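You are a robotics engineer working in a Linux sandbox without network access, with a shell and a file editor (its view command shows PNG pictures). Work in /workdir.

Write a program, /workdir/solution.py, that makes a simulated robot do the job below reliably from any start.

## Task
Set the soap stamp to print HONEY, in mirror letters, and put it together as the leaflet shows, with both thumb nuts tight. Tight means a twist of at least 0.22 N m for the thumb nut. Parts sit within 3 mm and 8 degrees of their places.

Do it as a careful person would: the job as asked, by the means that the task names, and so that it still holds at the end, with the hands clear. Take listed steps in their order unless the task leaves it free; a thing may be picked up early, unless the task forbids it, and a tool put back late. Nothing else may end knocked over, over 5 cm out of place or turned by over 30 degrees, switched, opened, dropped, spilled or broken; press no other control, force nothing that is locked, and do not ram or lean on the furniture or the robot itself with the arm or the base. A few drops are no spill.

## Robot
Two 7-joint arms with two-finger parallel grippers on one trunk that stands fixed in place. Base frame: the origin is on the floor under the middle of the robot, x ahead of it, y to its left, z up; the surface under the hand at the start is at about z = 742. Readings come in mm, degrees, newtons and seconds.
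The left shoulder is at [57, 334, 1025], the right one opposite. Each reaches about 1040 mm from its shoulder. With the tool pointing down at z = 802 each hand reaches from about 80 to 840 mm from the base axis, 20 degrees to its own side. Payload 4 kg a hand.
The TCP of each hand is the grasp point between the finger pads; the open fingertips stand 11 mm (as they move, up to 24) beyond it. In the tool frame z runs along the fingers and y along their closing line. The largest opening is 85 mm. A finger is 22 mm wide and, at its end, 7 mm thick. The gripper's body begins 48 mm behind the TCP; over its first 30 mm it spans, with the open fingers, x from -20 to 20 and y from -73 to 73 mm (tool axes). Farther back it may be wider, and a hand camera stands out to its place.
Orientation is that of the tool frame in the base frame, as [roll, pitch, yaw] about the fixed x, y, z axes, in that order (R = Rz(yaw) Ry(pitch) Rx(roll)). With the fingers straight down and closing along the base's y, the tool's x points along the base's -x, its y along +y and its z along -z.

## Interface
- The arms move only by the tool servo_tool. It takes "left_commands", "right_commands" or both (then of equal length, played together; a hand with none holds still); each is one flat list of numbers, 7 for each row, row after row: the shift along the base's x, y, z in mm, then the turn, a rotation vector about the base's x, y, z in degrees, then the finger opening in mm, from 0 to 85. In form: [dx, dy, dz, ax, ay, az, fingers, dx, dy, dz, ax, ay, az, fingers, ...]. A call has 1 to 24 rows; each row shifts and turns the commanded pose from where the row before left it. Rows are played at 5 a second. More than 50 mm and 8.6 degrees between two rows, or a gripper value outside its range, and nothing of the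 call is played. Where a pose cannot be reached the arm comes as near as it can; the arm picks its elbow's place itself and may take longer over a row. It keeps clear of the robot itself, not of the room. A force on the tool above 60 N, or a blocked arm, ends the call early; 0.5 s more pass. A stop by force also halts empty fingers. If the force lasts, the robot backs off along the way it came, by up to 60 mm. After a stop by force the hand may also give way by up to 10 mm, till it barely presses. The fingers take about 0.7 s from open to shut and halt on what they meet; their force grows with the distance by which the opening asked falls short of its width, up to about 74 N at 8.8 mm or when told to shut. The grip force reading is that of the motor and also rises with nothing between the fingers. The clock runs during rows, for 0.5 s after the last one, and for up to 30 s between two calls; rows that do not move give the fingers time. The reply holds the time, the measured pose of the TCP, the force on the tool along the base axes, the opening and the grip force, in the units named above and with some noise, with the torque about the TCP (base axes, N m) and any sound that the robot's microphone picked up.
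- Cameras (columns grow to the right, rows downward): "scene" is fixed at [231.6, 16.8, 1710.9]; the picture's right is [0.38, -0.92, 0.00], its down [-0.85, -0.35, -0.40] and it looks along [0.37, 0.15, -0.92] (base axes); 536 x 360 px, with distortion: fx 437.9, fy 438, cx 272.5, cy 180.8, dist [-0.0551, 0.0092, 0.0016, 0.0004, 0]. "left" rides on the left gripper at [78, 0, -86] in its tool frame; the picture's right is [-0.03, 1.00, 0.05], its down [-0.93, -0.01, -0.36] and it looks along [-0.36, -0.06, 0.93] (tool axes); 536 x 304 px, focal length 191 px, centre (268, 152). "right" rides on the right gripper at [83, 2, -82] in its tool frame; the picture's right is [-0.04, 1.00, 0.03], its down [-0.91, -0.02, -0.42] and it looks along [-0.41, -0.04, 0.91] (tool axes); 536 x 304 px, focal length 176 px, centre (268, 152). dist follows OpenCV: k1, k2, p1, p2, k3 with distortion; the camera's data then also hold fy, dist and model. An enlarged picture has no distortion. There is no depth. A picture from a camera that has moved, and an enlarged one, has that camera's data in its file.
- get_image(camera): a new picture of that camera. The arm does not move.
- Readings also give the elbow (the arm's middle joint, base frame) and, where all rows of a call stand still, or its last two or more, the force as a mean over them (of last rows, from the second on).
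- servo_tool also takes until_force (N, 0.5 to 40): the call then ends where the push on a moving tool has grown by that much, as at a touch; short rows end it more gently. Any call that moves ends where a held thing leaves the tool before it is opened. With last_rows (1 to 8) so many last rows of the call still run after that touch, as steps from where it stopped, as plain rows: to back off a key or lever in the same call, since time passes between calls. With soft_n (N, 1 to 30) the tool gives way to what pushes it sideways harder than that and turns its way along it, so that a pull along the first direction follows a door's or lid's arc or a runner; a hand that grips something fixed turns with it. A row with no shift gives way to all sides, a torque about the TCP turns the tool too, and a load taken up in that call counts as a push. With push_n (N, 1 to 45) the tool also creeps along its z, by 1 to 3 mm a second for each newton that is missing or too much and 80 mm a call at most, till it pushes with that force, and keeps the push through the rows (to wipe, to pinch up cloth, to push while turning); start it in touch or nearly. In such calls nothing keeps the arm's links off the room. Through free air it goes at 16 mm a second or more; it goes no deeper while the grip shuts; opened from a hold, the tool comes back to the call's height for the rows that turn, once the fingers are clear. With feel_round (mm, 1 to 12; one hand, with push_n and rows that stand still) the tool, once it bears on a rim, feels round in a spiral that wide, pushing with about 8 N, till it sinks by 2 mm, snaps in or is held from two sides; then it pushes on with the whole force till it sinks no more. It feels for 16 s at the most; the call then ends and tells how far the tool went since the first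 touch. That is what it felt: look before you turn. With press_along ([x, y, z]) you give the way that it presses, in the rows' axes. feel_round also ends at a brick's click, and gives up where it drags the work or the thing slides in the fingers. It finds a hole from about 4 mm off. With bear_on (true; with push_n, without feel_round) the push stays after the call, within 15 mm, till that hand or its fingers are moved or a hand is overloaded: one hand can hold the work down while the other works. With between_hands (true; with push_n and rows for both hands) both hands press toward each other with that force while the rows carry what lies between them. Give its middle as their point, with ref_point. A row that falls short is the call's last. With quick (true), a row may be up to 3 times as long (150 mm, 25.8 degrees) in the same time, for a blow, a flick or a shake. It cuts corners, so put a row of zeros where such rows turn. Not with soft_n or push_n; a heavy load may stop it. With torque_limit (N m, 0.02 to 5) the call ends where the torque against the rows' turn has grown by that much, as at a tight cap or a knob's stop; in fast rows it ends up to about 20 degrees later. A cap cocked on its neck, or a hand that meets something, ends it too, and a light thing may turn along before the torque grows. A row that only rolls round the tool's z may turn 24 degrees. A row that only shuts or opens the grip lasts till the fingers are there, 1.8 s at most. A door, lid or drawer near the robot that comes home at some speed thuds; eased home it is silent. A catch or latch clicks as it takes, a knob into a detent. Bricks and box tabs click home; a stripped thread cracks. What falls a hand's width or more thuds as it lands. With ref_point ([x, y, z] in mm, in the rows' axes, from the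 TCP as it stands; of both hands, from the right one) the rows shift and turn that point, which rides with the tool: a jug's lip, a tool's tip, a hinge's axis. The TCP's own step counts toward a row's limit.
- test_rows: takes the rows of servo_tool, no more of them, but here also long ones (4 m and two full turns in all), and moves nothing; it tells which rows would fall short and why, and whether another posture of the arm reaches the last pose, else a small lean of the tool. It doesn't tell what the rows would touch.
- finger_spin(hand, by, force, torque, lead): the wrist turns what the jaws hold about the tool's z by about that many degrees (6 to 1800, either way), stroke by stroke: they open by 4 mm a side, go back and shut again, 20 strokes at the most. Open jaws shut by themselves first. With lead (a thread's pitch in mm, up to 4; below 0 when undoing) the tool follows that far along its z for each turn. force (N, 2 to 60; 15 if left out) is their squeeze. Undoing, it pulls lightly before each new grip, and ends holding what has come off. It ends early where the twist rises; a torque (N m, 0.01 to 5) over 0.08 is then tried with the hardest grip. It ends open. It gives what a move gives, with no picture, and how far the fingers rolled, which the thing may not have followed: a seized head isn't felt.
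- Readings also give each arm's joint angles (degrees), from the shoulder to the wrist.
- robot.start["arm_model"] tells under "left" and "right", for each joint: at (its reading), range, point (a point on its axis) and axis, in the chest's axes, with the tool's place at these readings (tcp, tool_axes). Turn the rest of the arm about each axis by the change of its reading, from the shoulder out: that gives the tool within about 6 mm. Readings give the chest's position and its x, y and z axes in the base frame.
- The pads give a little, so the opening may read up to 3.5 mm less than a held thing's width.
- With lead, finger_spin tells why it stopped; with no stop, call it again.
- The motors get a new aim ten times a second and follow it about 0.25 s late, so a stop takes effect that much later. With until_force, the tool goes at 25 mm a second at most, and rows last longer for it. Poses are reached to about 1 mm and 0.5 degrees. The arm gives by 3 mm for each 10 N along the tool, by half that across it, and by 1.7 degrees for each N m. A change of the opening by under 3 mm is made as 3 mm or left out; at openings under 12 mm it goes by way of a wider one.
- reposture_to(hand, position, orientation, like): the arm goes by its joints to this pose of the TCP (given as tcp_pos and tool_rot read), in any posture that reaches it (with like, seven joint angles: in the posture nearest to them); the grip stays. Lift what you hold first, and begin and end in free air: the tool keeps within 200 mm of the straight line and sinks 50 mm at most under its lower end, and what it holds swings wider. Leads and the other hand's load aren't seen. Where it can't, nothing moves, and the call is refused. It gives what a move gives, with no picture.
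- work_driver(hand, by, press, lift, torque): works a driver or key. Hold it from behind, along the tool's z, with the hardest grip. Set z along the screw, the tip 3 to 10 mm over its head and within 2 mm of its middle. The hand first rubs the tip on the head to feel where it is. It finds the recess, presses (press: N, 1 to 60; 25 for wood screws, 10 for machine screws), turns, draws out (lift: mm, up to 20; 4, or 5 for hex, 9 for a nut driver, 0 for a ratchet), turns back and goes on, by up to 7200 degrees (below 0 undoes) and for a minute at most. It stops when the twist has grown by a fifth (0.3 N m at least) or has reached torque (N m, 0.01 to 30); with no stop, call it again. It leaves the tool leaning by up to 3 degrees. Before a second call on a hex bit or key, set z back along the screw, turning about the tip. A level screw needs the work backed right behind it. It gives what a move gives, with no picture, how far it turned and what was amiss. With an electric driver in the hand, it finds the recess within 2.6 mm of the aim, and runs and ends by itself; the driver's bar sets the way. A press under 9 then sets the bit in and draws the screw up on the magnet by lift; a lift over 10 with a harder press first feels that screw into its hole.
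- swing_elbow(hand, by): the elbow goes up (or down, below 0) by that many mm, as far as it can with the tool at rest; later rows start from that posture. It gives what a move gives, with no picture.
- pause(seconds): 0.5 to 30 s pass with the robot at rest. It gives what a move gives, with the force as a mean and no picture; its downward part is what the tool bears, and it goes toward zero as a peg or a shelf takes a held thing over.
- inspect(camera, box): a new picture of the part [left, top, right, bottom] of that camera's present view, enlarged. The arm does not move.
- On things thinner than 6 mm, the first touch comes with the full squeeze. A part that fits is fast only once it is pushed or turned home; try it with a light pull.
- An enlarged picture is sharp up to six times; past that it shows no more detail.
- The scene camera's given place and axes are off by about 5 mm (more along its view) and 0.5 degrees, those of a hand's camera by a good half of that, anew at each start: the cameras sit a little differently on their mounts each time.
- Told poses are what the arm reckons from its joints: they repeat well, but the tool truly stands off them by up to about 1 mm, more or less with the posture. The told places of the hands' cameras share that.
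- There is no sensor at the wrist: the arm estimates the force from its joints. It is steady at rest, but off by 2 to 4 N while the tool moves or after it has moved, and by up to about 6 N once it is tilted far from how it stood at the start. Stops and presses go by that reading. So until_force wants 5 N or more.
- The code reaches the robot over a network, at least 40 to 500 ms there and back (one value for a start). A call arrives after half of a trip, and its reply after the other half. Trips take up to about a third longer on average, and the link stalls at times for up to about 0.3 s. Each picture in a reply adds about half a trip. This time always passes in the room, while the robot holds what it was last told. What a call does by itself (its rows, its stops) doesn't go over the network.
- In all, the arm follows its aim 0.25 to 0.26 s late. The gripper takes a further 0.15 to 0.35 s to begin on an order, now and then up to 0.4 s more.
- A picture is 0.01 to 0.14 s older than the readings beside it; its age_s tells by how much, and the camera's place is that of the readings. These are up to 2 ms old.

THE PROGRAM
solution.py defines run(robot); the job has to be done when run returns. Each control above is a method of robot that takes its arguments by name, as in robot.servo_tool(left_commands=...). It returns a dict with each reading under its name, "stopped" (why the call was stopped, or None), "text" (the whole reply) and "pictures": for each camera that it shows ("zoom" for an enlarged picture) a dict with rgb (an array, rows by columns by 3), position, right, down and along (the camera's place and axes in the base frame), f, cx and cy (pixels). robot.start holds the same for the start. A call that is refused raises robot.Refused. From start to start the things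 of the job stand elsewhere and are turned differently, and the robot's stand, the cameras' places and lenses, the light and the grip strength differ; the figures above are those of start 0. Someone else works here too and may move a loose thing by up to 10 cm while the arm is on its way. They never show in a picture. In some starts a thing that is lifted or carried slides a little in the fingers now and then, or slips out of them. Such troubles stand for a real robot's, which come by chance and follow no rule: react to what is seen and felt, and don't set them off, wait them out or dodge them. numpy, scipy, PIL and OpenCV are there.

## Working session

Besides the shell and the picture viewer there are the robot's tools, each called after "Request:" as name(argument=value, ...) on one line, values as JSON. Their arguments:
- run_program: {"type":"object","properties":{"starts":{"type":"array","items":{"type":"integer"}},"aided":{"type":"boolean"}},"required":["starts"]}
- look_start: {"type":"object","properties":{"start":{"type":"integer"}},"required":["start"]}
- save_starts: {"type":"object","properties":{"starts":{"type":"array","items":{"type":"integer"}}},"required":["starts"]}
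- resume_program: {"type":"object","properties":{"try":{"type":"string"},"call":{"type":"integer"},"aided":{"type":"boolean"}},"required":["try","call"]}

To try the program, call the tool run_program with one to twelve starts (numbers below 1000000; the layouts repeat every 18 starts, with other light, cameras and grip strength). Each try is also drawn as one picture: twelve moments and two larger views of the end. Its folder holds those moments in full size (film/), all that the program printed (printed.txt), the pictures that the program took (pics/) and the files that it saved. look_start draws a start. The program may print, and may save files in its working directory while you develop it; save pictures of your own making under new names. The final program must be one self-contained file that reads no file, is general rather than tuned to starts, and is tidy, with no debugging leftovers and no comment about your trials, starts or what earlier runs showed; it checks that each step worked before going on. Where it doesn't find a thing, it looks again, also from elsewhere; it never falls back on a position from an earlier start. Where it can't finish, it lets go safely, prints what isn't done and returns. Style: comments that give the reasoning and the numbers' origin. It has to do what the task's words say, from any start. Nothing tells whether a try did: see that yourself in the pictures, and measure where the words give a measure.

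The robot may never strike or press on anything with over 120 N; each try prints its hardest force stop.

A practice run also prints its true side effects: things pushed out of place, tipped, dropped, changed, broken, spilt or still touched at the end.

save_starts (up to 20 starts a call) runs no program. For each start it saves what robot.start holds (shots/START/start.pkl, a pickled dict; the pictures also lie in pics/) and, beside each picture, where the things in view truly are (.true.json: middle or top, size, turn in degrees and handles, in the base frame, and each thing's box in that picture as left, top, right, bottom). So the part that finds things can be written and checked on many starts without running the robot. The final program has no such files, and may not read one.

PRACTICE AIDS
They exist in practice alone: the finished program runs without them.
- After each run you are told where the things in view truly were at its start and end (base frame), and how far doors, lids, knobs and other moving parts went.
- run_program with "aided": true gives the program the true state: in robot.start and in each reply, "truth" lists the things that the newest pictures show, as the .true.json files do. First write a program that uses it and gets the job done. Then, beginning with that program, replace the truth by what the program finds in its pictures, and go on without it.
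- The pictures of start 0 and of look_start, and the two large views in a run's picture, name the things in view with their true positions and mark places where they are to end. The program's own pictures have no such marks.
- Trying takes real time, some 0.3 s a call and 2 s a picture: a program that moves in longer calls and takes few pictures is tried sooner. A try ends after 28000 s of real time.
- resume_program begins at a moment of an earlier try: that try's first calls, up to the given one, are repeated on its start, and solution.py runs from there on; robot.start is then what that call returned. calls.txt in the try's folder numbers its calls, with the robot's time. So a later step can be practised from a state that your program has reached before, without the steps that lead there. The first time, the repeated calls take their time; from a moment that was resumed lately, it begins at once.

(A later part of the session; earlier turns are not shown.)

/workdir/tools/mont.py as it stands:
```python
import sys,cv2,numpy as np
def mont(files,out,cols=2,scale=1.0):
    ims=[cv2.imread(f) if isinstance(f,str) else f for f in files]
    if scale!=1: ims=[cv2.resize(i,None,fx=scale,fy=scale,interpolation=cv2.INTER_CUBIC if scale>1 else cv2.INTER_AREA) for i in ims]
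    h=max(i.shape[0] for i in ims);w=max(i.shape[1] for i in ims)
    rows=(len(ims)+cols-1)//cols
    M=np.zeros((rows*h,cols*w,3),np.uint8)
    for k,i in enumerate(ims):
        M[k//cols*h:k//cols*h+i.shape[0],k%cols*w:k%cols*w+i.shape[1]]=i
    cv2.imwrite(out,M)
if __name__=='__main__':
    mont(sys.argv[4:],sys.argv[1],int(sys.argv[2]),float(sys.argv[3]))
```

```bash
cd /workdir && cat src/30_vision.py src/40_finding.py
```

```text
# ---------------------------------------------------------------------------
# Seeing: shapes are searched for in the hand cameras' pictures by their edges
# and colours, and then fitted to the edges.
# ---------------------------------------------------------------------------

DIRECTIONS = 8
UNSEEN = 255


def logs(rgb):
    """Log brightness, so that contrast does not depend on exposure; the 20 keeps the grain of dark areas down."""
    return np.log(rgb.astype(np.float32) + 20)


def join_tiles(tiles):
    """One picture from rows of tiles. Each tile has its own exposure, which is evened out along the seams."""
    rows, columns = len(tiles), len(tiles[0])
    pick = np.eye(rows * columns).reshape(rows, columns, -1)
    links, jumps = [np.ones(rows * columns)], [np.zeros(3)]
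    for i, j in np.ndindex(rows, columns):
        for axis, (k, m) in enumerate(((i + 1, j), (i, j + 1))):
            if k < rows and m < columns:
                links.append(pick[k, m] - pick[i, j])
                ratio = (tiles[i][j].take(-1, axis) + 1.0) / (tiles[k][m].take(0, axis) + 1.0)
                jumps.append(stats.trim_mean(np.log(ratio), 0.25))
    gains = np.exp(np.linalg.lstsq(np.array(links), np.array(jumps), rcond=None)[0]).reshape(rows, columns, 3)
    return np.vstack([np.hstack([np.float32(t * g) for t, g in zip(*row)]) for row in zip(tiles, gains)])


def tints(image):
    """Warmth (log of red to blue) and redness (log of red to green)."""
    red, green, blue = np.moveaxis(np.log(np.exp(image) - 16), -1, 0)
    return red - blue, red - green


def ramp(value, zero, one):
    return np.clip((value - zero) / (one - zero), 0, 1)


def colour_layers(image, wood_warmth, wood_redness, blue_warmth):
    """How much each pixel looks black, brass, red, blue and grey.

    Judging against the table and the blue boards takes out a camera's colour
    cast: bare metal and paper lie a bit under halfway from the one to the other.
    """
    warmth, redness = tints(image)
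    cold = (warmth - wood_warmth) / (blue_warmth - wood_warmth)
    light = image.max(2)
    black = ramp(light - np.percentile(light[::4, ::4], 65), -0.4, -0.75)
    red = ramp(redness - wood_redness - 0.2 * (warmth - wood_warmth), 0.2, 0.35)
    brass = ramp(warmth - wood_warmth - 0.2 * black, 0.05, 0.3) * (1 - red)
    blue = ramp(cold, 0.62, 0.8)
    return [black * (1 - brass - red) * (1 - blue), brass, red, blue, ramp(cold, 0.17, 0.33) * (1 - blue) * (1 - black)]


class View:
    """A picture, with the pose of the hand that took it."""

    def __init__(self, arm, rgb, focal, centre):
        self.arm, self.tool, self.opening = arm, arm.T, arm.width
        self.focal, self.centre = focal, np.array(centre) - 0.5
        self.image = logs(cv2.GaussianBlur(rgb, (0, 0), 0.7))
        self.layers = {}
        self.hand = fingers(PAD, arm.T, arm.width) + fingers(KNUCKLE, arm.T, arm.width)

    def camera(self):
        return self.tool @ self.arm.mount

    def eye(self):
        return self.camera()[:3, 3]

    def pixels(self, rays):
        return rays[..., :2] / np.maximum(rays[..., 2:], 1) * self.focal + self.centre

    def project(self, points):
        return self.pixels(carry(inv(self.camera()), points))

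    def unhidden(self, points, things):
        eye = self.eye()
        sight = unit(points - eye)
        clear = np.ones(len(points), bool)
        for thing in things:
            middle = thing.middle() - eye
            near = clear & (middle @ middle - (sight @ middle) ** 2 < (thing.shape.radius * thing.size) ** 2)
            if near.any():
                clear[near] = ~thing.hides(points[near], eye)
        return clear

    def shows(self, points, things=()):
        """Which points are in the picture and hidden neither by the fingers nor by one of the things."""
        pixels = self.project(points)
        shown = ((pixels > 4) & (pixels < np.array(self.image.shape[1::-1]) - 5)).all(1)
        shown[shown] = self.unhidden(points[shown], [*self.hand, *things])
        return shown

    def outline(self, thing):
        """Points and directions (in the shape's measures) of the thing's outline and marks."""
        edges = thing.shape.edges
        to_eye = carry(inv(thing.placing()), self.eye()) - edges[:, 0]
        edges = edges[(to_eye * edges[:, 2]).sum(1) * (to_eye * edges[:, 3]).sum(1) < 0]
        edges = edges[~thing.hides(carry(thing.placing(), edges[:, 0]), self.eye())]
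        return edges[:, 0], edges[:, 1], unit(edges[:, 2] + edges[:, 3])

    def cues(self, shrink):
        """Per pixel of the shrunk picture, from 0 to 100: the five colours, then edges in eight directions."""
        if shrink not in self.layers:
            image = cv2.resize(self.image, None, fx=1 / shrink, fy=1 / shrink, interpolation=cv2.INTER_AREA)
            across, down = (cv2.Sobel(image, -1, *order) / 8 for order in ((1, 0), (0, 1)))
            xx, xy, yy = (across * across).sum(2), (across * down).sum(2), (down * down).sum(2) + 1e-9
            # Only narrow ridges of slope count: shadows are broad, and wood grain is faint.
            strength = ramp(cv2.morphologyEx(np.sqrt(xx + yy), cv2.MORPH_TOPHAT, np.ones((3, 3))), 0.01, 0.04)
            layers = colour_layers(image, *self.arm.palette)
            for a in np.arange(DIRECTIONS) * np.pi / DIRECTIONS:
                c, s = float(np.cos(a)), float(np.sin(a))
                layers.append(strength * ((s * s * xx - 2 * s * c * xy + c * c * yy) / (xx + yy)) ** 4)
            covered = np.pad(np.zeros(np.array(xx.shape) - 2, np.uint8), 1, constant_values=UNSEEN)
            for part in self.hand:
                hull = cv2.convexHull(np.int32(self.project(part.corners()) / shrink))
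                cv2.fillConvexPoly(covered, hull, UNSEEN)
            self.layers[shrink] = np.stack([np.uint8(100 * layer) | covered for layer in layers])
        return self.layers[shrink]

    def evidence(self, thing, others, shifts, step):
        """For each shift of the thing, the sum of its cues and their count: [edges or colours, sum or count, shift]."""
        placing = inv(self.camera()) @ thing.placing()
        points, directions, outward = self.outline(thing)
        run = self.pixels(carry(placing, points + directions)) - self.pixels(carry(placing, points))
        slants = GREY + 1 + np.round(np.arctan2(run[:, 1], run[:, 0]) / np.pi * DIRECTIONS).astype(int) % DIRECTIONS
        skin, normals = thing.shape.skin[:, 0], thing.shape.skin[:, 1]
        facing = (unit(inv(placing)[:3, 3] - skin) * normals).sum(1) > 0.35
        facing[facing] = ~thing.hides(carry(thing.placing(), skin[facing]), self.eye())
        halo = (points + 1.7 * step * outward)[::3]
        halo = halo[~thing.hides(3 * carry(thing.placing(), halo) - 2 * self.eye(), self.eye())]
        pixel = norm(thing.middle() - self.eye()) / self.focal
        shrink = 2 ** max(0, int(np.log2(step / pixel)))
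        cues = self.cues(shrink)
        moves = np.float32(shifts @ self.camera()[:3, :3]).T
        result = []
        for spots, layer in ((points, slants), (skin[facing], thing.shape.colours[facing]), (halo, thing.shape.colours[:1])):
            x, y, z = np.float32(carry(placing, spots)).T[..., None] + moves[:, None]
            zoom = float(self.focal / shrink) / np.maximum(z, 1)
            left, top = np.float32((self.centre + 0.5) / shrink)
            where = (layer[:, None], np.int32(y * zoom + top), np.int32(x * zoom + left))
            values = cues.take(np.ravel_multi_index(where, cues.shape, mode="clip"))
            seen = (values != UNSEEN) & self.unhidden(carry(thing.placing(), spots), others)[:, None]
            result.append([(values * seen).sum(0) / 100, 0.85 * seen.sum(0) + 0.15 * len(spots)])
        return np.array(result)

    def match(self, placing, points, directions, reach):
        """Looks across each outline point for an edge, up to reach mm away (placing: shape to camera).

        Returns the points that have one, the normals of the planes through
        the camera and those edges, and the size of a pixel there.
        """
        rays = carry(placing, points)
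        pixel = rays[:, 2].mean() / self.focal
        at = self.pixels(rays)
        along = unit(self.pixels(carry(placing, points + directions)) - at)
        across = along[:, ::-1] * [1, -1]
        span = max(1.5, round(reach / pixel))
        offsets = np.arange(-span - 1, span + 1.1, 0.5)
        line = at[:, None] + offsets[:, None] * across[:, None]
        profile = np.mean([sample(self.image, line + k * along[:, None]) for k in (-1.5, 0, 1.5)], axis=0)
        slope = norm(profile[:, 2:] - profile[:, :-2], axis=2)
        before, peak, after = slope[:, :-2], slope[:, 1:-1], slope[:, 2:]
        offsets = offsets[2:-2] + 0.25 * (before - after) / np.minimum(before - 2 * peak + after, -1e-6)
        merit = (peak >= np.maximum(before, after)) * (peak > 0.04) * np.sqrt(peak) * np.exp(-(offsets / span) ** 2)
        found = merit.max(1) > 0
        at = at + np.take_along_axis(offsets, merit.argmax(1)[:, None], 1) * across - self.centre
        normals = np.cross(np.c_[at, np.full(len(at), self.focal)], np.c_[along, np.zeros(len(at))])
        return points[found], unit(normals[found]), pixel


def sample(image, pixels):
    return cv2.remap(image, pixels.astype(np.float32), None, cv2.INTER_LINEAR, borderMode=cv2.BORDER_REPLICATE)


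def adjust(sights, doubt, reaches, others=()):
    """Finds the unknowns x that lay the outlines on the pictures' edges (robust Gauss-Newton).

    sights(x) lists (view, camera pose, thing); doubt tells how far from 0 each unknown may be.
    """
    def placings(x):
        return np.array([inv(camera) @ thing.placing() for _, camera, thing in sights(x * doubt)])

    x, unknowns = np.zeros(len(doubt)), np.eye(len(doubt))
    for reach in reaches:
        start = placings(x)
        rates = np.stack([(placings(x + 1e-3 * e) - start) / 1e-3 for e in unknowns], axis=1)
        table = [np.zeros((0, len(x) + 2))]
        for (view, _, thing), placing, rate in zip(sights(x * doubt), start, rates):
            points, directions, _ = view.outline(thing)
            shown = view.shows(carry(thing.placing(), points), others)
            if shown.any():
                points, normals, pixel = view.match(placing, points[shown], directions[shown], reach)
                columns = [(carry(M, points) * normals).sum(1) for M in (placing, *rate)]
                table.append(np.column_stack([np.full(len(points), pixel), *columns]))
        table = np.vstack(table)
        noise, miss, slopes = 0.15 + table[:, 0], table[:, 1], table[:, 2:]
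        change = np.zeros(len(x))
        for softness in (1, 0.5, 0.3, 0.3):
            weights = 1 / (1 + ((miss + slopes @ change) / (softness * reach)) ** 2) / noise ** 2
            change = -np.linalg.solve(slopes.T * weights @ slopes + unknowns, slopes.T * weights @ miss + x)
        x += change
    return x * doubt


def nudged(thing, x):
    """The thing after a shift, a turn about its middle and a change of size."""
    middle = thing.middle()
    other = thing.moved(pose(middle + x[:3], x[3:6]) @ pose(-middle) @ thing.T)
    other.size += x[6]
    return other


def fit(thing, views, others=(), reaches=(2, 1.5, 1, 0.7, 0.5), rise=3, tilt=0, size=0):
    doubt = np.array([3, 3, rise, tilt, tilt, 5, size])
    x = adjust(lambda x: [(v, v.camera(), nudged(thing, x)) for v in views], doubt, reaches, others)
    return nudged(thing, x)


def grid(*spans):
    return np.stack(np.meshgrid(*spans, indexing="ij"), -1).reshape(-1, len(spans)).astype(float)


def around(reach, step):
    return np.arange(-round(reach / step), round(reach / step) + 1) * step


def likeness(thing, views, others, step, shifts=np.zeros((1, 3))):
    """How well the pictures bear the thing out, from 0 to 1, for each shift. Scant evidence counts for less."""
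    total = sum((view.evidence(thing, others, shifts, step) for view in views), np.zeros((3, 2, len(shifts))))
    edges, inside, outside = total[:, 0] / (total[:, 1] + 1)
    return edges * (0.25 + 0.75 * inside) * (1 - 0.7 * outside)


def search(guesses, views, others, step, shifts):
    """The guesses, each at its best shift, best first."""
    scores = np.array([likeness(guess, views, others, step, shifts) for guess in guesses])
    return [guesses[i].moved(pose(shifts[scores[i].argmax()]) @ guesses[i].T) for i in np.argsort(-scores.max(1))]


# ---------------------------------------------------------------------------
# Finding the things on the table
# ---------------------------------------------------------------------------

# ups: which of the shape's directions may point up when it lies at rest.
# period: the turn about its own z after which it looks the same.
Kind = collections.namedtuple("Kind", "name period ups")
KINDS = {
    CLAMP: Kind("window clamp", 180, [Z]),
    BLOCK: Kind("letter block", 180, [Z, X, Y, -Z]),
    SPACER: Kind("spacer", 15, [Z, X]),
    GUIDE: Kind("bar guide", 360, [Z, Y, -Y, X, -Z - 0.2 * X]),
    NUT: Kind("thumb nut", 30, [Z, -Z, X + 0.268 * Y, Z + 0.7 * X]),
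}
CHART_X, CHART_Y = np.arange(270, 920, 2), np.arange(-600, 680, 2)  # all of the table that a hand can get at

# Centre lines of the mirrored letters, as seen from above with the block's y pointing up the page.
STROKES = {
    "H": [[(-1, -1), (-1, 1)], [(1, -1), (1, 1)], [(-1, 0), (1, 0)]],
    "O": [[(np.cos(a), np.sin(a)) for a in np.linspace(0, 2 * np.pi, 17)]],
    "N": [[(1, -1), (1, 1), (-1, -1), (-1, 1)]],
    "E": [[(-1, 1), (1, 1), (1, -1), (-1, -1)], [(1, 0), (-0.6, 0)]],
    "Y": [[(-1, 1), (0, 0), (1, 1)], [(0, 0), (0, -1)]],
    "K": [[(1, -1), (1, 1)], [(-1, 1), (1, 0), (-1, -1)]],
    "L": [[(1, 1), (1, -1), (-1, -1)]],
}


@functools.cache
def glyph(letter, turn):
    """The letter's picture at 4 pixels a mm: centre lines 8 x 11.4 mm, strokes 2.6 mm wide."""
    ink = [dotted(*pair, 0.3) for line in STROKES[letter] for pair in itertools.pairwise(np.multiply(line, [4, 5.7]))]
    xs, ys = around(5.5, 0.25), around(7, 0.25)
    apart = distance.cdist(grid(xs, ys), np.vstack(ink)).min(1).reshape(len(xs), len(ys))
    return np.float32(np.rot90(ramp(apart, 1.7, 0.9), turn // 90))


def read_letter(block, views, others):
    """The block with its letter named and its y axis up that letter; unchanged if no picture shows it clearly."""
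    xs, ys = around(6.75, 0.25), around(8.25, 0.25)
    points = carry(block.placing(), grid(xs, ys, [34.7]))
    choices = [(letter, turn) for letter in STROKES for turn in ((0,) if letter in "HON" else (0, 180))]
    total, weight = np.zeros(len(choices)), 0.01
    for view in views:
        facing = unit(view.eye() - points.mean(0)) @ block.T[:3, 2]
        if facing > 0.3 and view.shows(points, others).mean() > 0.9:
            face = sample(view.image, view.project(points).reshape(len(xs), len(ys), 2))[..., 0]
            total += [facing ** 3 * cv2.matchTemplate(face, glyph(*c), cv2.TM_CCOEFF_NORMED).max() for c in choices]
            weight += facing ** 3
    second, best = np.sort(total / weight)[-2:]
    if best < 0.65 or best - second < 0.12:  # H and N, the most alike, score about 0.2 apart
        return block
    letter, turn = choices[total.argmax()]
    named = block.moved(block.T @ turned(Z * turn))
    named.letter = letter
    return named


def resting(shape, size, up, yaw, spot):
    """The shape with its direction `up` pointing up, its middle over the spot and its lowest corner level with it."""
    thing = Thing(shape, turned(Z * yaw) @ inv(frame((0, 0, 0), X if up @ Z else Z, up)), size)
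    return thing.moved(pose(spot - np.r_[thing.middle()[:2], thing.corners()[:, 2].min()]) @ thing.T)


def measure_palette(views, table):
    """The tints of the table (most of what is seen) and of the blue boards (the coldest few percent)."""
    points = grid(CHART_X[40:240:4], CHART_Y[::4], [table])
    warmth, redness = tints(np.vstack([sample(v.image, v.project(points)[None])[0, v.shows(points)] for v in views]))
    return [float(np.percentile(*pick)) for pick in ((warmth, 60), (redness, 60), (warmth, 3))]


def draw_charts(views, height):
    """Plans of the table, 2 mm a cell: one for each colour, and one of the bare wood. Steep views count most."""
    points = grid(CHART_X, CHART_Y, [height])
    total, weight = np.zeros((GREY + 1, len(points))), np.full(len(points), 0.02)
    for view in views:
        shown = view.shows(points)
        column, row = np.int32(view.project(points[shown]) / 2).T
        steep = unit(view.eye() - points[shown])[:, 2] ** 8
        total[:, shown] += steep * (view.cues(2)[:GREY + 1, row, column] % UNSEEN) / 100
        weight[shown] += steep
    charts = (total / weight).reshape(GREY + 1, len(CHART_X), -1)
    wood = (charts.sum(0) < 0.45) & (weight.reshape(len(CHART_X), -1) > 0.06)
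    patches = ndimage.label(ndimage.binary_opening(wood, iterations=2))[0]
    top = np.argwhere(patches == 1 + np.bincount(patches.ravel())[1:].argmax())
    top = cv2.fillConvexPoly(np.zeros(wood.shape), cv2.convexHull(np.int32(top[:, ::-1])), 1)
    return charts * top, wood * top


def peaks(chart, apart, least):
    """Cells of the chart's highest spots, highest first."""
    chart = chart.copy()
    while chart.max() > least:
        i, j = np.unravel_index(chart.argmax(), chart.shape)
        yield i, j
        chart[np.hypot(CHART_X[:, None] - CHART_X[i], CHART_Y - CHART_Y[j]) < apart] = 0


def nearest_views(views, point, count):
    return sorted(views, key=lambda v: -v.shows(point + ring(0, 20, 0, 6)).mean() / norm(v.eye() - point) ** 2)[:count]


def best_fit(guesses, views, others, **freedom):
    """Fits each guess and returns the one that the pictures bear out best, with its score set."""
    fitted = [fit(guess, views, others, **freedom) for guess in guesses]
    for thing in fitted:
        thing.score = likeness(thing, views, others, 1 + thing.shape.radius / 150)[0]
    return max(fitted, key=lambda thing: thing.score)


def taken(spot, others):
    return any(other.hides(spot[None] + 10 * Z, spot + 400 * Z)[0] for other in others)


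def find_large(shape, charts, views, others, sizes, levels):
    """The best match for a large thing, sought where its footprint fits the chart of its colour."""
    yaws = np.arange(-90, 90, 3)
    matches = []
    for yaw in yaws:
        corners = carry(turned(Z * yaw), shape.corners)[:, 1::-1] * np.mean(sizes) / 2
        half = int(abs(corners).max()) + 9
        inside = cv2.fillConvexPoly(np.zeros((2 * half + 1,) * 2), cv2.convexHull(np.int32(corners + half + 0.5)), 1)
        rim = cv2.dilate(inside, cv2.getStructuringElement(cv2.MORPH_ELLIPSE, (15, 15))) - inside
        kernel = inside / inside.sum() - 0.7 * rim / rim.sum()
        matches.append(cv2.filter2D(charts[shape.colours[0]], -1, kernel, borderType=cv2.BORDER_REPLICATE))
    shifts = grid(around(shape.radius / 7, 4), around(shape.radius / 4, 4), np.subtract(levels, levels[0]))
    best = Thing(shape, pose())
    for i, j in itertools.islice(peaks(np.max(matches, axis=0), 110, 0.01), 5):
        spot, yaw = np.array([CHART_X[i], CHART_Y[j], levels[0]]), yaws[np.argmax([m[i, j] for m in matches])]
        near = nearest_views(views, spot, 6)
        guesses = [Thing(shape, pose(spot, Z * (yaw + turn)), size) for turn in (-3, 0, 3, 90) for size in sizes]
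        thing = best_fit(search(guesses, near, others, 5, shifts)[:3], near, others,
                         reaches=(6, 4, 3, 2, 1.5, 1), size=0.03 * (len(sizes) > 1))
        best = max(best, thing, key=lambda t: t.score)
        if best.score > 0.42:
            break
    return best


def find_small(shape, count, charts, views, others, size, table):
    """Up to count small parts of one shape, sought at all spots of their colours, whichever way they lie."""
    kind = KINDS[shape]
    step, reach = 1 + shape.radius / 25, 4 + 0.4 * shape.radius
    chart = ndimage.gaussian_filter(charts[np.unique(shape.colours)].sum(0), shape.radius / 8)
    matches = []
    for i, j in peaks(chart, 8 + 0.7 * shape.radius, 0.35):
        spot = np.array([CHART_X[i], CHART_Y[j], table])
        if not taken(spot, [other for other in others if other.shape is LEAFLET or other.shape.radius < 50]):
            near = nearest_views(views, spot, 4)
            below = max([8] + [o.corners()[:, 2].max() - table for o in others if o.shape is not LEAFLET
                               and o.gap(spot + 10 * Z) < 20])
            shifts = grid(around(reach, step), around(reach, step), np.arange(0, below + 4, 8 * size))
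            guesses = [resting(shape, size, up, yaw, spot) for up in kind.ups
                       for yaw in range(0, 360 if up[:2].any() else kind.period, 15)]
            matches.append(best_fit(search(guesses, near[:3], [], step, shifts)[:4], near, others, tilt=5))
    found = []
    for thing in sorted(matches, key=lambda t: -t.score):
        if thing.score > 0.15 and all(other.gap(thing.middle()) > 4 for other in found):
            found.append(thing)
    return found[:count]
```

```bash
cd /workdir && cat src/50_arm.py src/60_planning.py
```

```text
# ---------------------------------------------------------------------------
# One arm, with its gripper and camera
# ---------------------------------------------------------------------------

PICTURE = np.array([536, 304])


class Setback(Exception):
    """Something is not as expected; the table has to be looked over again."""


class Arm:
    LIMITS = np.array([165, 120, 165, 140, 165, 113, 163])  # the joints' ranges, less some room for corrections
    SWIVELS = (15, -10, 40)  # how far the elbow may lean outward, best first

    def __init__(self, robot, name):
        self.robot, self.name = robot, name
        self.side = 1 if name == "left" else -1
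        model = robot.start["arm_model"][name]
        joint = np.array(model["point"])
        self.shoulder = np.r_[joint[0, :2], joint[1, 2]] + robot.start["chest position"]
        self.links = norm(np.diff([*joint[1::2], model["tcp"]], axis=0), axis=1)
        self.note(robot.start)
        picture = robot.start["pictures"][name]
        self.focal = picture["f"]
        self.mount = inv(self.T) @ frame(picture["position"], picture["right"], picture["along"])
        self.palette = (0.3, 0.1, -0.4)  # light wood and blue, until they are measured
        self.opening = 85
        self.held = None  # the part in the fingers, posed in the tool's frame

    def note(self, reply):
        self.T = pose(reply[self.name + "_tcp_pos"])
        self.T[:3, :3] = Rotation.from_euler("xyz", reply[self.name + "_tool_rot"], degrees=True).as_matrix()
        self.width = reply[self.name + "_gripper_width"]
        self.joints = np.array(reply[self.name + "_joint angles"])
        self.force = np.array(reply[self.name + "_wrist_force"])
        return reply

    def call(self, control, **arguments):
        reply = self.note(getattr(self.robot, control)(**arguments))
        if self.held and self.width < self.opening + 1:
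            lost, self.held = self.held, None
            raise Setback(f"the {KINDS[lost.shape].name} is no longer in the fingers")
        return reply

    def forward(self, joints):
        """The tool's pose for these joint angles. The right arm is the left one's mirror image."""
        T = mirror = np.diag([1, self.side, 1, 1])
        for axis, turn, link in zip((-Z, Y, Z, Y, Z, Y, Z), joints, (0, 0, *self.links[:2], 0, 0, self.links[2])):
            T = T @ turned(axis * turn) @ pose(Z * link)
        return pose(self.shoulder) @ T @ turned(Z * 180) @ mirror

    def solve(self, poses, swivel):
        """Joint angles for an array of tool poses, and how many degrees they keep from the nearest limit."""
        def axes(z):
            return np.stack([np.cross(hinge, unit(z)), hinge, unit(z)], -1)

        def euler(R):
            return [np.arctan2(R[..., 1, 2], R[..., 0, 2]), np.arccos(np.clip(R[..., 2, 2], -1, 1)),
                    np.arctan2(R[..., 2, 1], -R[..., 2, 0])]

        upper, fore, hand = self.links
        mirror = np.diag([1, self.side, 1])
        tool = mirror @ poses[..., :3, :3] @ mirror * [-1, -1, 1]
        wrist = (poses[..., :3, 3] - self.shoulder) @ mirror - hand * tool[..., 2]
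        span = norm(wrist, axis=-1, keepdims=True)
        along = (span ** 2 + upper ** 2 - fore ** 2) / (2 * span)
        outward = unit(np.cross(Z, wrist))
        lean = np.cross(unit(wrist), outward) * np.cos(np.radians(swivel)) + outward * np.sin(np.radians(swivel))
        elbow = unit(wrist) * along + lean * np.sqrt(np.maximum(upper ** 2 - along ** 2, 1))
        hinge = unit(np.cross(elbow, wrist))
        bend = np.arccos((unit(elbow) * unit(wrist - elbow)).sum(-1))
        angles = [*euler(axes(elbow)), bend, *euler(axes(wrist - elbow).swapaxes(-1, -2) @ tool)]
        joints = np.degrees(np.stack(angles, -1)) * [-1, 1, 1, 1, 1, 1, 1]
        # The elbow is to stay a little bent, and the wrist clear of the trunk and of the shoulder's axis.
        spare = [(self.LIMITS - abs(joints)).min(-1), joints[..., 3] - 14, (wrist[..., 0] - 240) / 3,
                 (norm(wrist[..., :2], axis=-1) - 360) / 3]
        return joints, np.min(spare, axis=0)

    def posture(self, poses, rise=0):
        """The best joint angles for poses from which the tool is to go straight up (or down) by rise."""
        options = [(*self.solve(poses, swivel), self.solve(raised(poses, rise), swivel)[1]) for swivel in self.SWIVELS]
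        joints = np.array([option[0] for option in options])
        spare = np.array([np.minimum(np.minimum(*option[1:]), 15) for option in options])
        return np.choose(spare.argmax(0)[..., None], joints), spare.max(0)

    def swing(self, T, joints):
        turn = Rotation.from_matrix(T[:3, :3]).as_euler("xyz", degrees=True)
        reply = self.call("reposture_to", hand=self.name, position=T[:3, 3].tolist(), orientation=turn.tolist(),
                          like=joints.tolist())
        if norm(step_between(self.T, T)) > 15:
            raise Setback(f"the {self.name} arm did not arrive ({reply['stopped']})")

    def play(self, steps, **options):
        rows = [float(value) for step in steps for value in (*step, self.opening)]
        return self.call("servo_tool", **{self.name + "_commands": rows}, **options)

    def move(self, T, pace=30, **options):
        """Goes straight to T, by up to pace mm a row."""
        step = step_between(self.T, T)
        count = int(np.clip(np.ceil(max(norm(step[:3]) / pace, norm(step[3:]) / 6)), 1, 24))
        return self.play([step / count] * count, **options)

    def grip(self, opening):
        self.opening = float(opening)
        self.play([np.zeros(6)] * 2)

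    def rest(self):
        self.call("pause", seconds=0.5)

    def picture(self, corner, columns, rows):
        """A view pieced together from tiles that are enlarged four times."""
        tile = PICTURE // 4
        tiles = [[self.robot.inspect(camera=self.name, box=(corner + tile * [[i, j], [i + 1, j + 1]]).ravel().tolist())
                  ["pictures"]["zoom"] for i in range(columns)] for j in range(rows)]
        first = tiles[0][0]
        return View(self, join_tiles([[t["rgb"] for t in row] for row in tiles]), first["f"], (first["cx"], first["cy"]))

    def look(self, points, margin=0):
        """A view that takes in the points and so many mm round them."""
        self.rest()
        rays = carry(inv(self.T @ self.mount), points)
        scale = self.focal / np.maximum(rays[:, 2:], 10)
        low = np.clip(((rays[:, :2] - margin) * scale).min(0) + PICTURE / 2, 0, PICTURE)
        high = np.clip(((rays[:, :2] + margin) * scale).max(0) + PICTURE / 2, 0, PICTURE)
        count = np.maximum(1, np.ceil((high - low) / (PICTURE // 4))).astype(int)
        size = count * PICTURE // 4
        return self.picture(np.clip((low + high - size) / 2, 0, PICTURE - size).astype(int), *count)

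    def find_own_camera(self):
        """Corrects the camera's told place, which is some mm off, by the finger pads; returns the views taken."""
        views = []
        for opening in (85, 50, 20):
            self.grip(opening)
            views.append(self.look(np.vstack([pad.corners() for pad in fingers(PAD, self.T, opening)])))
            views[-1].hand = []
        self.grip(85)
        shifts = grid(around(8, 1), around(8, 1), around(14, 2))
        edges = sum(view.evidence(pad, [], shifts @ camera[:3, :3].T, 0.7)[0, 0]
                    for view, camera, pad in pad_sights(views, np.zeros(6)))
        self.mount = self.mount @ pose(-shifts[edges.argmax()])
        x = adjust(lambda x: pad_sights(views, x), np.array([1, 1, 2, 0.2, 0.2, 0.2]), (1, 0.7, 0.5, 0.3))
        self.mount = self.mount @ pose(x[:3], x[3:])
        return views


def pad_sights(views, x):
    return [(v, v.camera() @ pose(x[:3], x[3:]), pad) for v in views for pad in fingers(PAD, v.tool, v.opening)]


# ---------------------------------------------------------------------------
# Choosing the hand and the grip, and any stops on the table that are needed
# to stand a part up, to take it another way or to pass it to the other hand
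# ---------------------------------------------------------------------------

PLAY = 8  # the fingers open this much wider than a part, to take it and to let it go
LIFT = 90  # a part is carried this far over where it lay, which clears the studs

# across: the closing line; spot: what the fingers aim at; depths: how far their tips go past it, best first;
# tilts: about the closing line; offsets: of the fingers along their width; cost: how poor a hold it is.
Hold = collections.namedtuple("Hold", "across width spot depths tilts offsets cost")
ANY_TILT, SLIGHT_TILT = range(-180, 180, 15), (0, -7, 7, -15, 15, -30, 30)
HOLDS = {
    # A finger is wider than a block: set 4.7 mm aside, it stays 2 mm clear of the next block in the row.
    BLOCK: [Hold(Y, 16, (0, 0, 27), (4.8, 3, 1), SLIGHT_TILT, (0, -4.7, 4.7), 0),
            Hold(Y, 22, (0, 0, 16), (3, -1, -3), ANY_TILT, (0,), 0),
            Hold(X, 14, (0, 0, 16), (3, -1), ANY_TILT, (0,), 0.3),
            Hold(Z, 35, (0, 0, 17.5), (3, -1), range(-180, 180, 30), (0,), 2)],
    SPACER: [Hold(Y, 20, (0, 0, 6.5), (3.5, 1, -2.5), ANY_TILT, (0,), 0)],
    CLAMP: [Hold(Y, 50, (0, 0, 3), (6, 1.5), SLIGHT_TILT, (0, -25, 25), 0)],
    GUIDE: [Hold(Y, 36, (-13, 0, 6), (3, 0, -1.5), ANY_TILT, (0,), 0),
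            Hold(X, 48, (-12, 0, 6), (3, -1), ANY_TILT, (0,), 1),
            Hold(Z, 11, (-12, 0, 5.5), (3,), ANY_TILT, (0,), 1)],
    NUT: [Hold(Y - 0.268 * X, 29, (0, 0, 10.5), (2.5, 0), ANY_TILT, (0,), 0)],
}
Grasp = collections.namedtuple("Grasp", "T width cost")  # T: the tool's pose in the part's frame
Transfer = collections.namedtuple("Transfer", "arm part grasp target final")


@functools.cache
def hand_points(opening):
    """Points on the hand, in the tool's frame, and the room that each is to keep."""
    parts = [(pad, 0.4) for pad in fingers(PAD, pose(), opening)] + [(k, 1.5) for k in fingers(KNUCKLE, pose(), opening)]
    clouds = [(carry(part.T, np.r_[part.shape.skin[:, 0], part.shape.edges[::2, 0]]), room)
              for part, room in parts + [(Thing(PALM, pose()), 4)]]
    return np.vstack([points for points, _ in clouds]), np.concatenate([np.full(len(p), room) for p, room in clouds])


def clearance(T, openings, things, table=-np.inf):
    """The room (up to 10 mm) that the hand at T has to spare from the things and the table."""
    least = 10
    for opening in openings:
        points, room = hand_points(round(opening, 1))
        points = carry(T, points)
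        least = min(least, (points[:, 2] - room).min() - table - 0.8)
        for thing in things:
            corners = thing.corners()
            near = ((points > corners.min(0) - 14) & (points < corners.max(0) + 14)).all(1)
            if near.any():
                least = min(least, (thing.gap(points[near]) - room[near]).min())
    return least


@functools.cache
def grasps_of(shape, size):
    grasps = []
    for hold in HOLDS[shape]:
        down = -X if hold.across @ Z else -Z
        straight = frame(np.multiply(hold.spot, size), np.cross(hold.across, down), down)
        width = hold.width * size
        for tilt, flip, offset, depth in itertools.product(hold.tilts, (0, 180), hold.offsets, hold.depths):
            T = straight @ turned(Y * tilt) @ turned(Z * flip) @ pose([offset, 0, depth * size - fingertip(width)])
            if clearance(T, [width + 2], [Thing(shape, pose(), size)]) > 0.3:
                cost = hold.cost + 0.2 * (hold.depths[0] - depth) + 0.03 * abs(offset)
                grasps.append(Grasp(T, width, cost))
    return grasps


def alike(thing):
    """The thing at all poses in which it is the same."""
    period = 360 if thing.letter in tuple("EYKL") else KINDS[thing.shape].period
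    return [thing.moved(thing.T @ turned(Z * turn)) for turn in range(0, 360, period)]


def set_aside(part, spot, ups):
    """The part in all ways that it could be put down at the spot."""
    return [resting(part.shape, part.size, up, yaw, spot) for up in ups for yaw in range(0, 360, 30)]


def plan_transfer(arms, part, goals, obstacles, spot, upright=False):
    """The first of the cheapest series of transfers that brings the part to one of the goals.

    spot is free table for stops on the way; upright demands a vertical tool at the goal.
    """
    grasps = grasps_of(part.shape, part.size)
    starts = alike(part)
    ups = {BLOCK: [Z, X, -X, Y, -Y], SPACER: [Z], CLAMP: [Z], GUIDE: [Z, Y, -Y, X], NUT: [Z, X + 0.268 * Y]}[part.shape]
    places = starts + goals + set_aside(part, spot, ups)
    ends = len(starts) + len(goals)
    tools = np.array([place.T for place in places])[:, None] @ np.array([grasp.T for grasp in grasps])
    tilt = np.degrees(np.arccos(np.clip(-tools[..., 2, 2], -1, 1)))
    allowed = (tilt < 62) & (abs(tools[..., 2, 1]) < 0.55)
    if upright:
        allowed[len(starts):ends] &= tilt[len(starts):ends] < 2

    # cost[place, arm, grasp]. Obstacles take long to check, so that is done only for what is about to be chosen.
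    cost = np.full((len(places), len(arms), len(grasps)), np.inf)
    for a, arm in enumerate(arms):
        spare = arm.posture(tools[allowed], LIFT)[1]
        far = norm(tools[allowed][:, :2, 3] - arm.shoulder[:2], axis=1)
        cost[:, a][allowed] = np.where(spare > 0, (15 - spare) / 10 + ramp(far, 550, 800) + tilt[allowed] / 40, np.inf)
    cost += [grasp.cost for grasp in grasps]
    checked = set()
    while True:
        still_to_go = np.full(len(places), np.inf)
        still_to_go[len(starts):ends] = 0
        for _ in range(4):
            onward = (cost + still_to_go[:, None, None])[len(starts):]
            totals = cost + onward.min(0) + 6  # a transfer more weighs as much as several awkward grips
            still_to_go = np.minimum(still_to_go, totals.min((1, 2)))
        here, series = still_to_go[:len(starts)].argmin(), []
        if still_to_go[here] == np.inf:
            raise Setback(f"no hand can take the {KINDS[part.shape].name} to its place")
        while still_to_go[here] > 0:
            a, g = np.unravel_index(totals[here].argmin(), cost.shape[1:])
            there = len(starts) + onward[:, a, g].argmin()
            series.append((here, there, a, g))
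            here = there
        unchecked = {(place, g) for *pair, _, g in series for place in pair} - checked
        if not unchecked:
            here, there, a, g = series[0]
            return Transfer(arms[a], places[here], grasps[g], places[there], there < ends)
        for place, g in unchecked:
            room = clearance(tools[place, g], [grasps[g].width - 2, grasps[g].width + PLAY], obstacles, spot[2])
            cost[place, :, g] += ramp(room, 3, 0) if room > 0 else np.inf
        checked |= unchecked
```

```bash
cd /workdir && cat src/70_bench.py dev/hooks.py dev/x_survey.py dev/off.py tools/tr.py
```

```text
# ---------------------------------------------------------------------------
# What is known of the table, and moving safely over it
# ---------------------------------------------------------------------------

# Where each camera looks from, for the left arm (x, y); together they show every spot from three sides or more.
STATIONS = {"left": [(500, 540), (700, 500), (710, 300), (690, 110), (500, 160), (520, 360)],
            "right": [(500, -500), (700, -440), (700, -240), (650, -50), (500, -100), (520, -300)]}
STOCK = {GUIDE: 2, NUT: 2, SPACER: 2, BLOCK: 7}  # the easiest to recognise come first


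class Bench:
    def __init__(self, robot):
        self.arms = [Arm(robot, "left"), Arm(robot, "right")]
        self.table = 742  # as the task tells it, good to 1 cm; measured under the base before anything is touched
        self.base, self.wood = None, None
        self.fixtures, self.loose = [], []
        self.mounted = []  # the parts in their seats, posed in the base's frame

    def stamp(self):
        return [self.base] + [part.moved(self.base.T @ part.T) for part in self.mounted] if self.base else []

    def things(self, but=None):
        return [thing for thing in self.stamp() + self.fixtures + self.loose if thing is not but]

    def way_is_clear(self, arm, joints):
        """Whether the hand and its load keep off everything while the joints go evenly to these angles."""
        things = self.things()
        for between in np.linspace(arm.joints, joints, 25)[1:-1]:
            T = arm.forward(between)
            load = carry(T @ arm.held.placing(), arm.held.shape.skin[:, 0]) if arm.held else T[None, :3, 3]
            room = [clearance(T, [arm.opening], things, self.table), *(thing.gap(load).min() for thing in things)]
            if min(room) < 10:
                return False
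        return True

    def travel(self, arm, T, rise=0):
        """Takes the tool to T in free air, from where it can then go straight up or down by rise."""
        for other in self.arms:
            if other is not arm and self.base:
                self.park(other)
        self.fly(arm, T, rise)

    def fly(self, arm, T, rise=0):
        joints = arm.posture(T, rise)[0]
        if not self.way_is_clear(arm, joints):
            middle = (arm.joints + joints) / 2
            drawn_in = np.r_[middle[0], 15, middle[2], 95, 0, 70, middle[6]]  # the tool upright, high and near
            arm.swing(arm.forward(drawn_in), drawn_in)
        arm.swing(T, joints)

    def park(self, arm):
        T = fingers_down([460, arm.side * 520, self.table + 270], arm.side * -90)
        if norm(step_between(arm.T, T)) > 20:
            self.fly(arm, T)

    def photograph(self, arm, shift):
        views = []
        for x, y in np.add(STATIONS[arm.name], shift):
            # The camera rides 80 mm outward of the TCP. Far out, the tool leans to spare the arm's reach.
            T = fingers_down([x, y - 80 * arm.side, self.table + 230], arm.side * -90)
            self.fly(arm, stepped(T, np.array([20, 0, 0, 0, -15, 0]) * (x > 600)))
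            arm.rest()
            views.append(arm.picture(np.array([67, 0]), 3, 3))
        self.park(arm)
        return views

    def survey(self, shift=(0, 0)):
        """Looks over the whole table with both hands' cameras and finds everything anew."""
        for arm in self.arms:
            self.park(arm)
            arm.grip(85)
        pad_views = [] if self.base else [arm.find_own_camera() for arm in self.arms]
        views = []
        for arm in self.arms:
            own = self.photograph(arm, shift)
            arm.palette = measure_palette(own, self.table)
            views += own
        self.take_stock(views, pad_views)

    def take_stock(self, views, pad_views):
        charts, self.wood = draw_charts(views, self.table + 16)

        def find(shape, sizes, levels=(0,)):
            return find_large(shape, charts, views, self.things(), sizes, self.table + np.array(levels))

        self.fixtures, self.loose = [], []
        if not self.base:
            self.calibrate(find(BASE, 1 + around(0.08, 0.04), around(12, 6)), views, pad_views)
        else:
            self.base = best_fit([self.base], views, self.stamp()[1:], rise=0.1)
        size = self.base.size
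        self.fixtures.append(find(LEAFLET, 1 + around(0.125, 0.025)))
        if not any(part.shape is CLAMP for part in self.mounted):
            self.loose.append(find(CLAMP, [size], np.array([0, 8, 20]) * size))
        self.fixtures.append(find(TYPE_BOARD, [size]))
        board = find(FITTINGS_BOARD, 0.95 + around(0.12, 0.03))
        self.fixtures.append(board.moved(board.T @ turned(Z * 180 * (board.T[0, 1] < 0))))
        for shape, count in STOCK.items():
            count -= sum(part.shape is shape for part in self.mounted)
            if count:
                self.loose += find_small(shape, count, charts, views, self.things(), size, self.table)
        self.loose = [read_letter(t, views, self.things(t)) if t.shape is BLOCK else t for t in self.loose]

    def calibrate(self, base, views, pad_views):
        """Finds the base's pose and size together with the cameras' mounts, so that all views of it agree."""
        def sights(x):
            result = []
            for arm, own, change in zip(self.arms, pad_views, x[7:].reshape(2, 6)):
                result += pad_sights(own, change)
                result += [(v, v.camera() @ pose(change[:3], change[3:]), nudged(Thing(shape, base.T, base.size), x))
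                           for v in views if v.arm is arm for shape in (BASE, BASE_DETAILS)]
            return result

        x = adjust(sights, np.array([3, 3, 3, 0, 0, 2, 0.02] + [2, 2, 2, 0.4, 0.4, 0.4] * 2), (1.5, 1, 0.7, 0.5))
        for arm, change in zip(self.arms, x[7:].reshape(2, 6)):
            arm.mount = arm.mount @ pose(change[:3], change[3:])
        details = fit(nudged(Thing(BASE_DETAILS, base.T, base.size), x), views, reaches=(0.7, 0.5, 0.5), size=0.01)
        self.base = Thing(BASE, details.T, details.size)
        self.table = self.base.T[2, 3]

    def free_spot(self, part):
        """Bare table with room for a leaning hand round it, where both arms reach well."""
        cells = grid(CHART_X, CHART_Y)
        room = 2 * ndimage.distance_transform_edt(np.pad(self.wood, 1))[1:-1, 1:-1].ravel()
        for thing in self.loose + [self.base]:
            if thing is not part:
                room = np.minimum(room, norm(cells - thing.middle()[:2], axis=1) - thing.shape.radius)
        return np.r_[cells[np.argmax(np.minimum(room, 65) - 0.1 * norm(cells - [450, 0], axis=1))], self.table]




# ---- development hooks (never in the final program)
import pickle as _pk, time as _tm, traceback as _tb
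np.set_printoptions(precision=2,suppress=True,linewidth=200)
class _Rec:
    def __init__(s,robot):
        s.r=robot;s.start=robot.start;s.Refused=robot.Refused;s.log=[];s.t=0;s.n=0;s.truth=robot.start.get('truth')
    def __getattr__(s,name):
        def f(**k):
            try: r=getattr(s.r,name)(**k)
            except s.Refused as e: s.log.append((name,k,str(e)));_say('REFUSED',name,k,e);raise
            s.n+=1;s.t=r.get('t',s.t);s.last=r
            s.log.append((name,k,dict(r,pictures={c:dict(p,rgb=cv2.imencode('.png',p['rgb'])[1]) for c,p in r.get('pictures',{}).items()})))
            if r.get('stopped') or name=='finger_spin' or 'push_n' in k: _say('  reply',name,{a:b for a,b in k.items() if 'commands' not in a},r.get('stopped'),'|',r['text'][:260].split('\nt:')[0])
            return r
        return f
_LOGF=open('log.txt','w')
def _say(*a): print('[%d %.0f]'%(_R.n,_R.t),*a,file=_LOGF,flush=True)
def _nm(t): return {BASE:'base',BASE_DETAILS:'details',LEAFLET:'leaflet',TYPE_BOARD:'tboard',FITTINGS_BOARD:'fboard'}.get(t.shape) or (t.letter or KINDS[t.shape].name.split()[-1])
def _ds(t): return '%s %s y%.1f t%.1f s%.2f'%(_nm(t),t.middle().round(1),heading(t.T[:,0]),angle(t.T[:3,2],Z),t.score)
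def _wrap(owner,name,after=None,before=None):
    g=globals();f=g[name] if owner is None else getattr(owner,name)
    def w(*a,**k):
        if before: before(*a,**k)
        r=f(*a,**k)
        if after: after(r,*a,**k)
        return r
    if owner is None: g[name]=w
    else: setattr(owner,name,w)
_wrap(Bench,'take_stock',lambda r,b,*a:_say('STOCK table %.1f size %.3f\n   '%(b.table,b.base.size),'\n    '.join(_ds(t) for t in [b.base]+b.fixtures+b.loose)))
_wrap(None,'plan_transfer',lambda r,*a,**k:_say('PLAN',r.arm.name,_ds(r.part),'->',_ds(r.target),'w%.1f'%r.grasp.width,'tilt %.0f/%.0f'%tuple(angle((t.T@r.grasp.T)[:3,2],-Z) for t in (r.part,r.target)),'tip',carry(r.grasp.T,Z*fingertip(r.grasp.width)).round(1),'final' if r.final else ''))
_print=print
def print(*a,**k):
    _print(*a,**k)
    if 'file' not in k: _say('PRINT',*a)
_run=run
def run(robot):
    global _R
    _R=_Rec(robot);t0=_tm.time()
    try: _run(_R)
    finally:
        _say('END real %.0f cpu %.0f'%(_tm.time()-t0,_tm.process_time()))
        if not getattr(robot,'offline',None) is True: _pk.dump((dict(robot.start,pictures={c:dict(p,rgb=None) for c,p in robot.start['pictures'].items()}),_R.log),open('rec.pkl','wb'))
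def run(robot):
    Bench(robot).survey()
import sys,glob,pickle,time,types
sys.path.insert(0,'/workdir/tools')
from mont import mont
from tr import truth
for f in sorted(glob.glob('/workdir/src/*.py')): exec(compile(open(f).read(),f,'exec'))
np.set_printoptions(precision=2,suppress=True,linewidth=170)
def load(d):
    s=int(d.split('start')[1]);st=pickle.load(open(f'/workdir/shots/{s}/start.pkl','rb'));A={};V=[]
    for h in ('left','right'):
        p=st['pictures'][h];T=pose(st[h+'_tcp_pos']);T[:3,:3]=Rotation.from_euler('xyz',st[h+'_tool_rot'],degrees=True).as_matrix()
        A[h]=types.SimpleNamespace(name=h,mount=inv(T)@frame(p['position'],p['right'],p['along']))
    for c in pickle.load(open(d+'/log.pkl','rb')):
        a=A[c['hand']];a.T=pose(c['p']);a.T[:3,:3]=c['R'];a.width=c['w']
        rgb=cv2.imdecode(c['rgb'],1)[...,::-1]
        tiles=[np.hsplit(r,rgb.shape[1]//536) for r in np.vsplit(rgb,rgb.shape[0]//304)]
        v=View(a,join_tiles(tiles),c['f'],(c['cx'],c['cy']));v.tag=c['tag'];V.append(v)
    return s,A,V
SH={'block':BLOCK,'spacer':SPACER,'guide':GUIDE,'nut':NUT,'clamp':CLAMP,'base':BASE}
def true_things(tr):
    out=[];s=[t for t in tr if 'base' in t['name']][0]['size'][0]/200
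    for t in tr:
        k=t['name'].split()[-1];sh=SH.get(k) or (TYPE_BOARD if 'type' in t['name'] else FITTINGS_BOARD)
        th=Thing(sh,pose(t['centre'],Z*t['yaw'])@pose(-sh.middle*s),s);th.name=t['name'];th.tilt=t['tilt']
        if k=='block': th.letter=t['name'].split()[2].upper()
        out.append(th)
    return out
def bgr(v): return np.clip(np.exp(v.image)-20,0,255).astype(np.uint8)[...,::-1].copy()
def crop(v,things,others=(),px=300,margin=1.25):
    th=things[0];c=v.project(th.middle());r=th.shape.radius*th.size*margin*v.focal/carry(inv(v.camera()),th.middle())[2];k=px/2/r
    im=cv2.warpAffine(bgr(v),np.array([[k,0,px/2-k*c[0]],[0,k,px/2-k*c[1]]]),(px,px),flags=cv2.INTER_CUBIC)
    for th in things:
        p,_=v.outline(th);p=p[v.shows(carry(th.placing(),p),others)]
        for u in np.round((v.project(carry(th.placing(),p))-c)*k+px/2).astype(int):
            if (u>=0).all() and (u<px-1).all(): im[u[1]:u[1]+2,u[0]:u[0]+2]=(0,255,0)
    return im
RUNS=sorted(glob.glob('/workdir/runs/00[78]_*'),key=lambda d:int(d.split('start')[1]))
def loadgt(d):
    s,A,V=load(d);M,R=pickle.load(open('/workdir/dev/gt.pkl','rb'))[s];TT=[]
    for h in A: A[h].mount=M[h]
    for n,T,sz in R:
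        k=n.split()[-1];t=Thing(SH.get(k) or (TYPE_BOARD if 'type' in n else FITTINGS_BOARD),T,sz);t.name=n;TT.append(t)
        if k=='block': t.letter=n.split()[2].upper()
    return s,A,V,TT
import json,sys,pickle
def truth(s):
    T={}
    for c in ('scene','left','right'):
        for t in json.load(open(f'/workdir/shots/{s}/pics/000_{c}.true.json'))['things']:
            T[(t['name'],tuple(t['centre']))]=t
    return sorted(T.values(),key=lambda t:t['name'])
if __name__=='__main__':
  for s in sys.argv[1:]:
    st=pickle.load(open(f'/workdir/shots/{s}/start.pkl','rb'))
    print('==',s,st['left_tcp_pos'],st['right_tcp_pos'])
    print('; '.join(f"{t['name'].replace('brass letter ','').replace(' block','').split()[-1]} {[int(v) for v in t['centre']]} y{int(t['yaw'])}"+(f" TILT{t['tilt']}" if t['tilt'] else '') for t in truth(s)))
```

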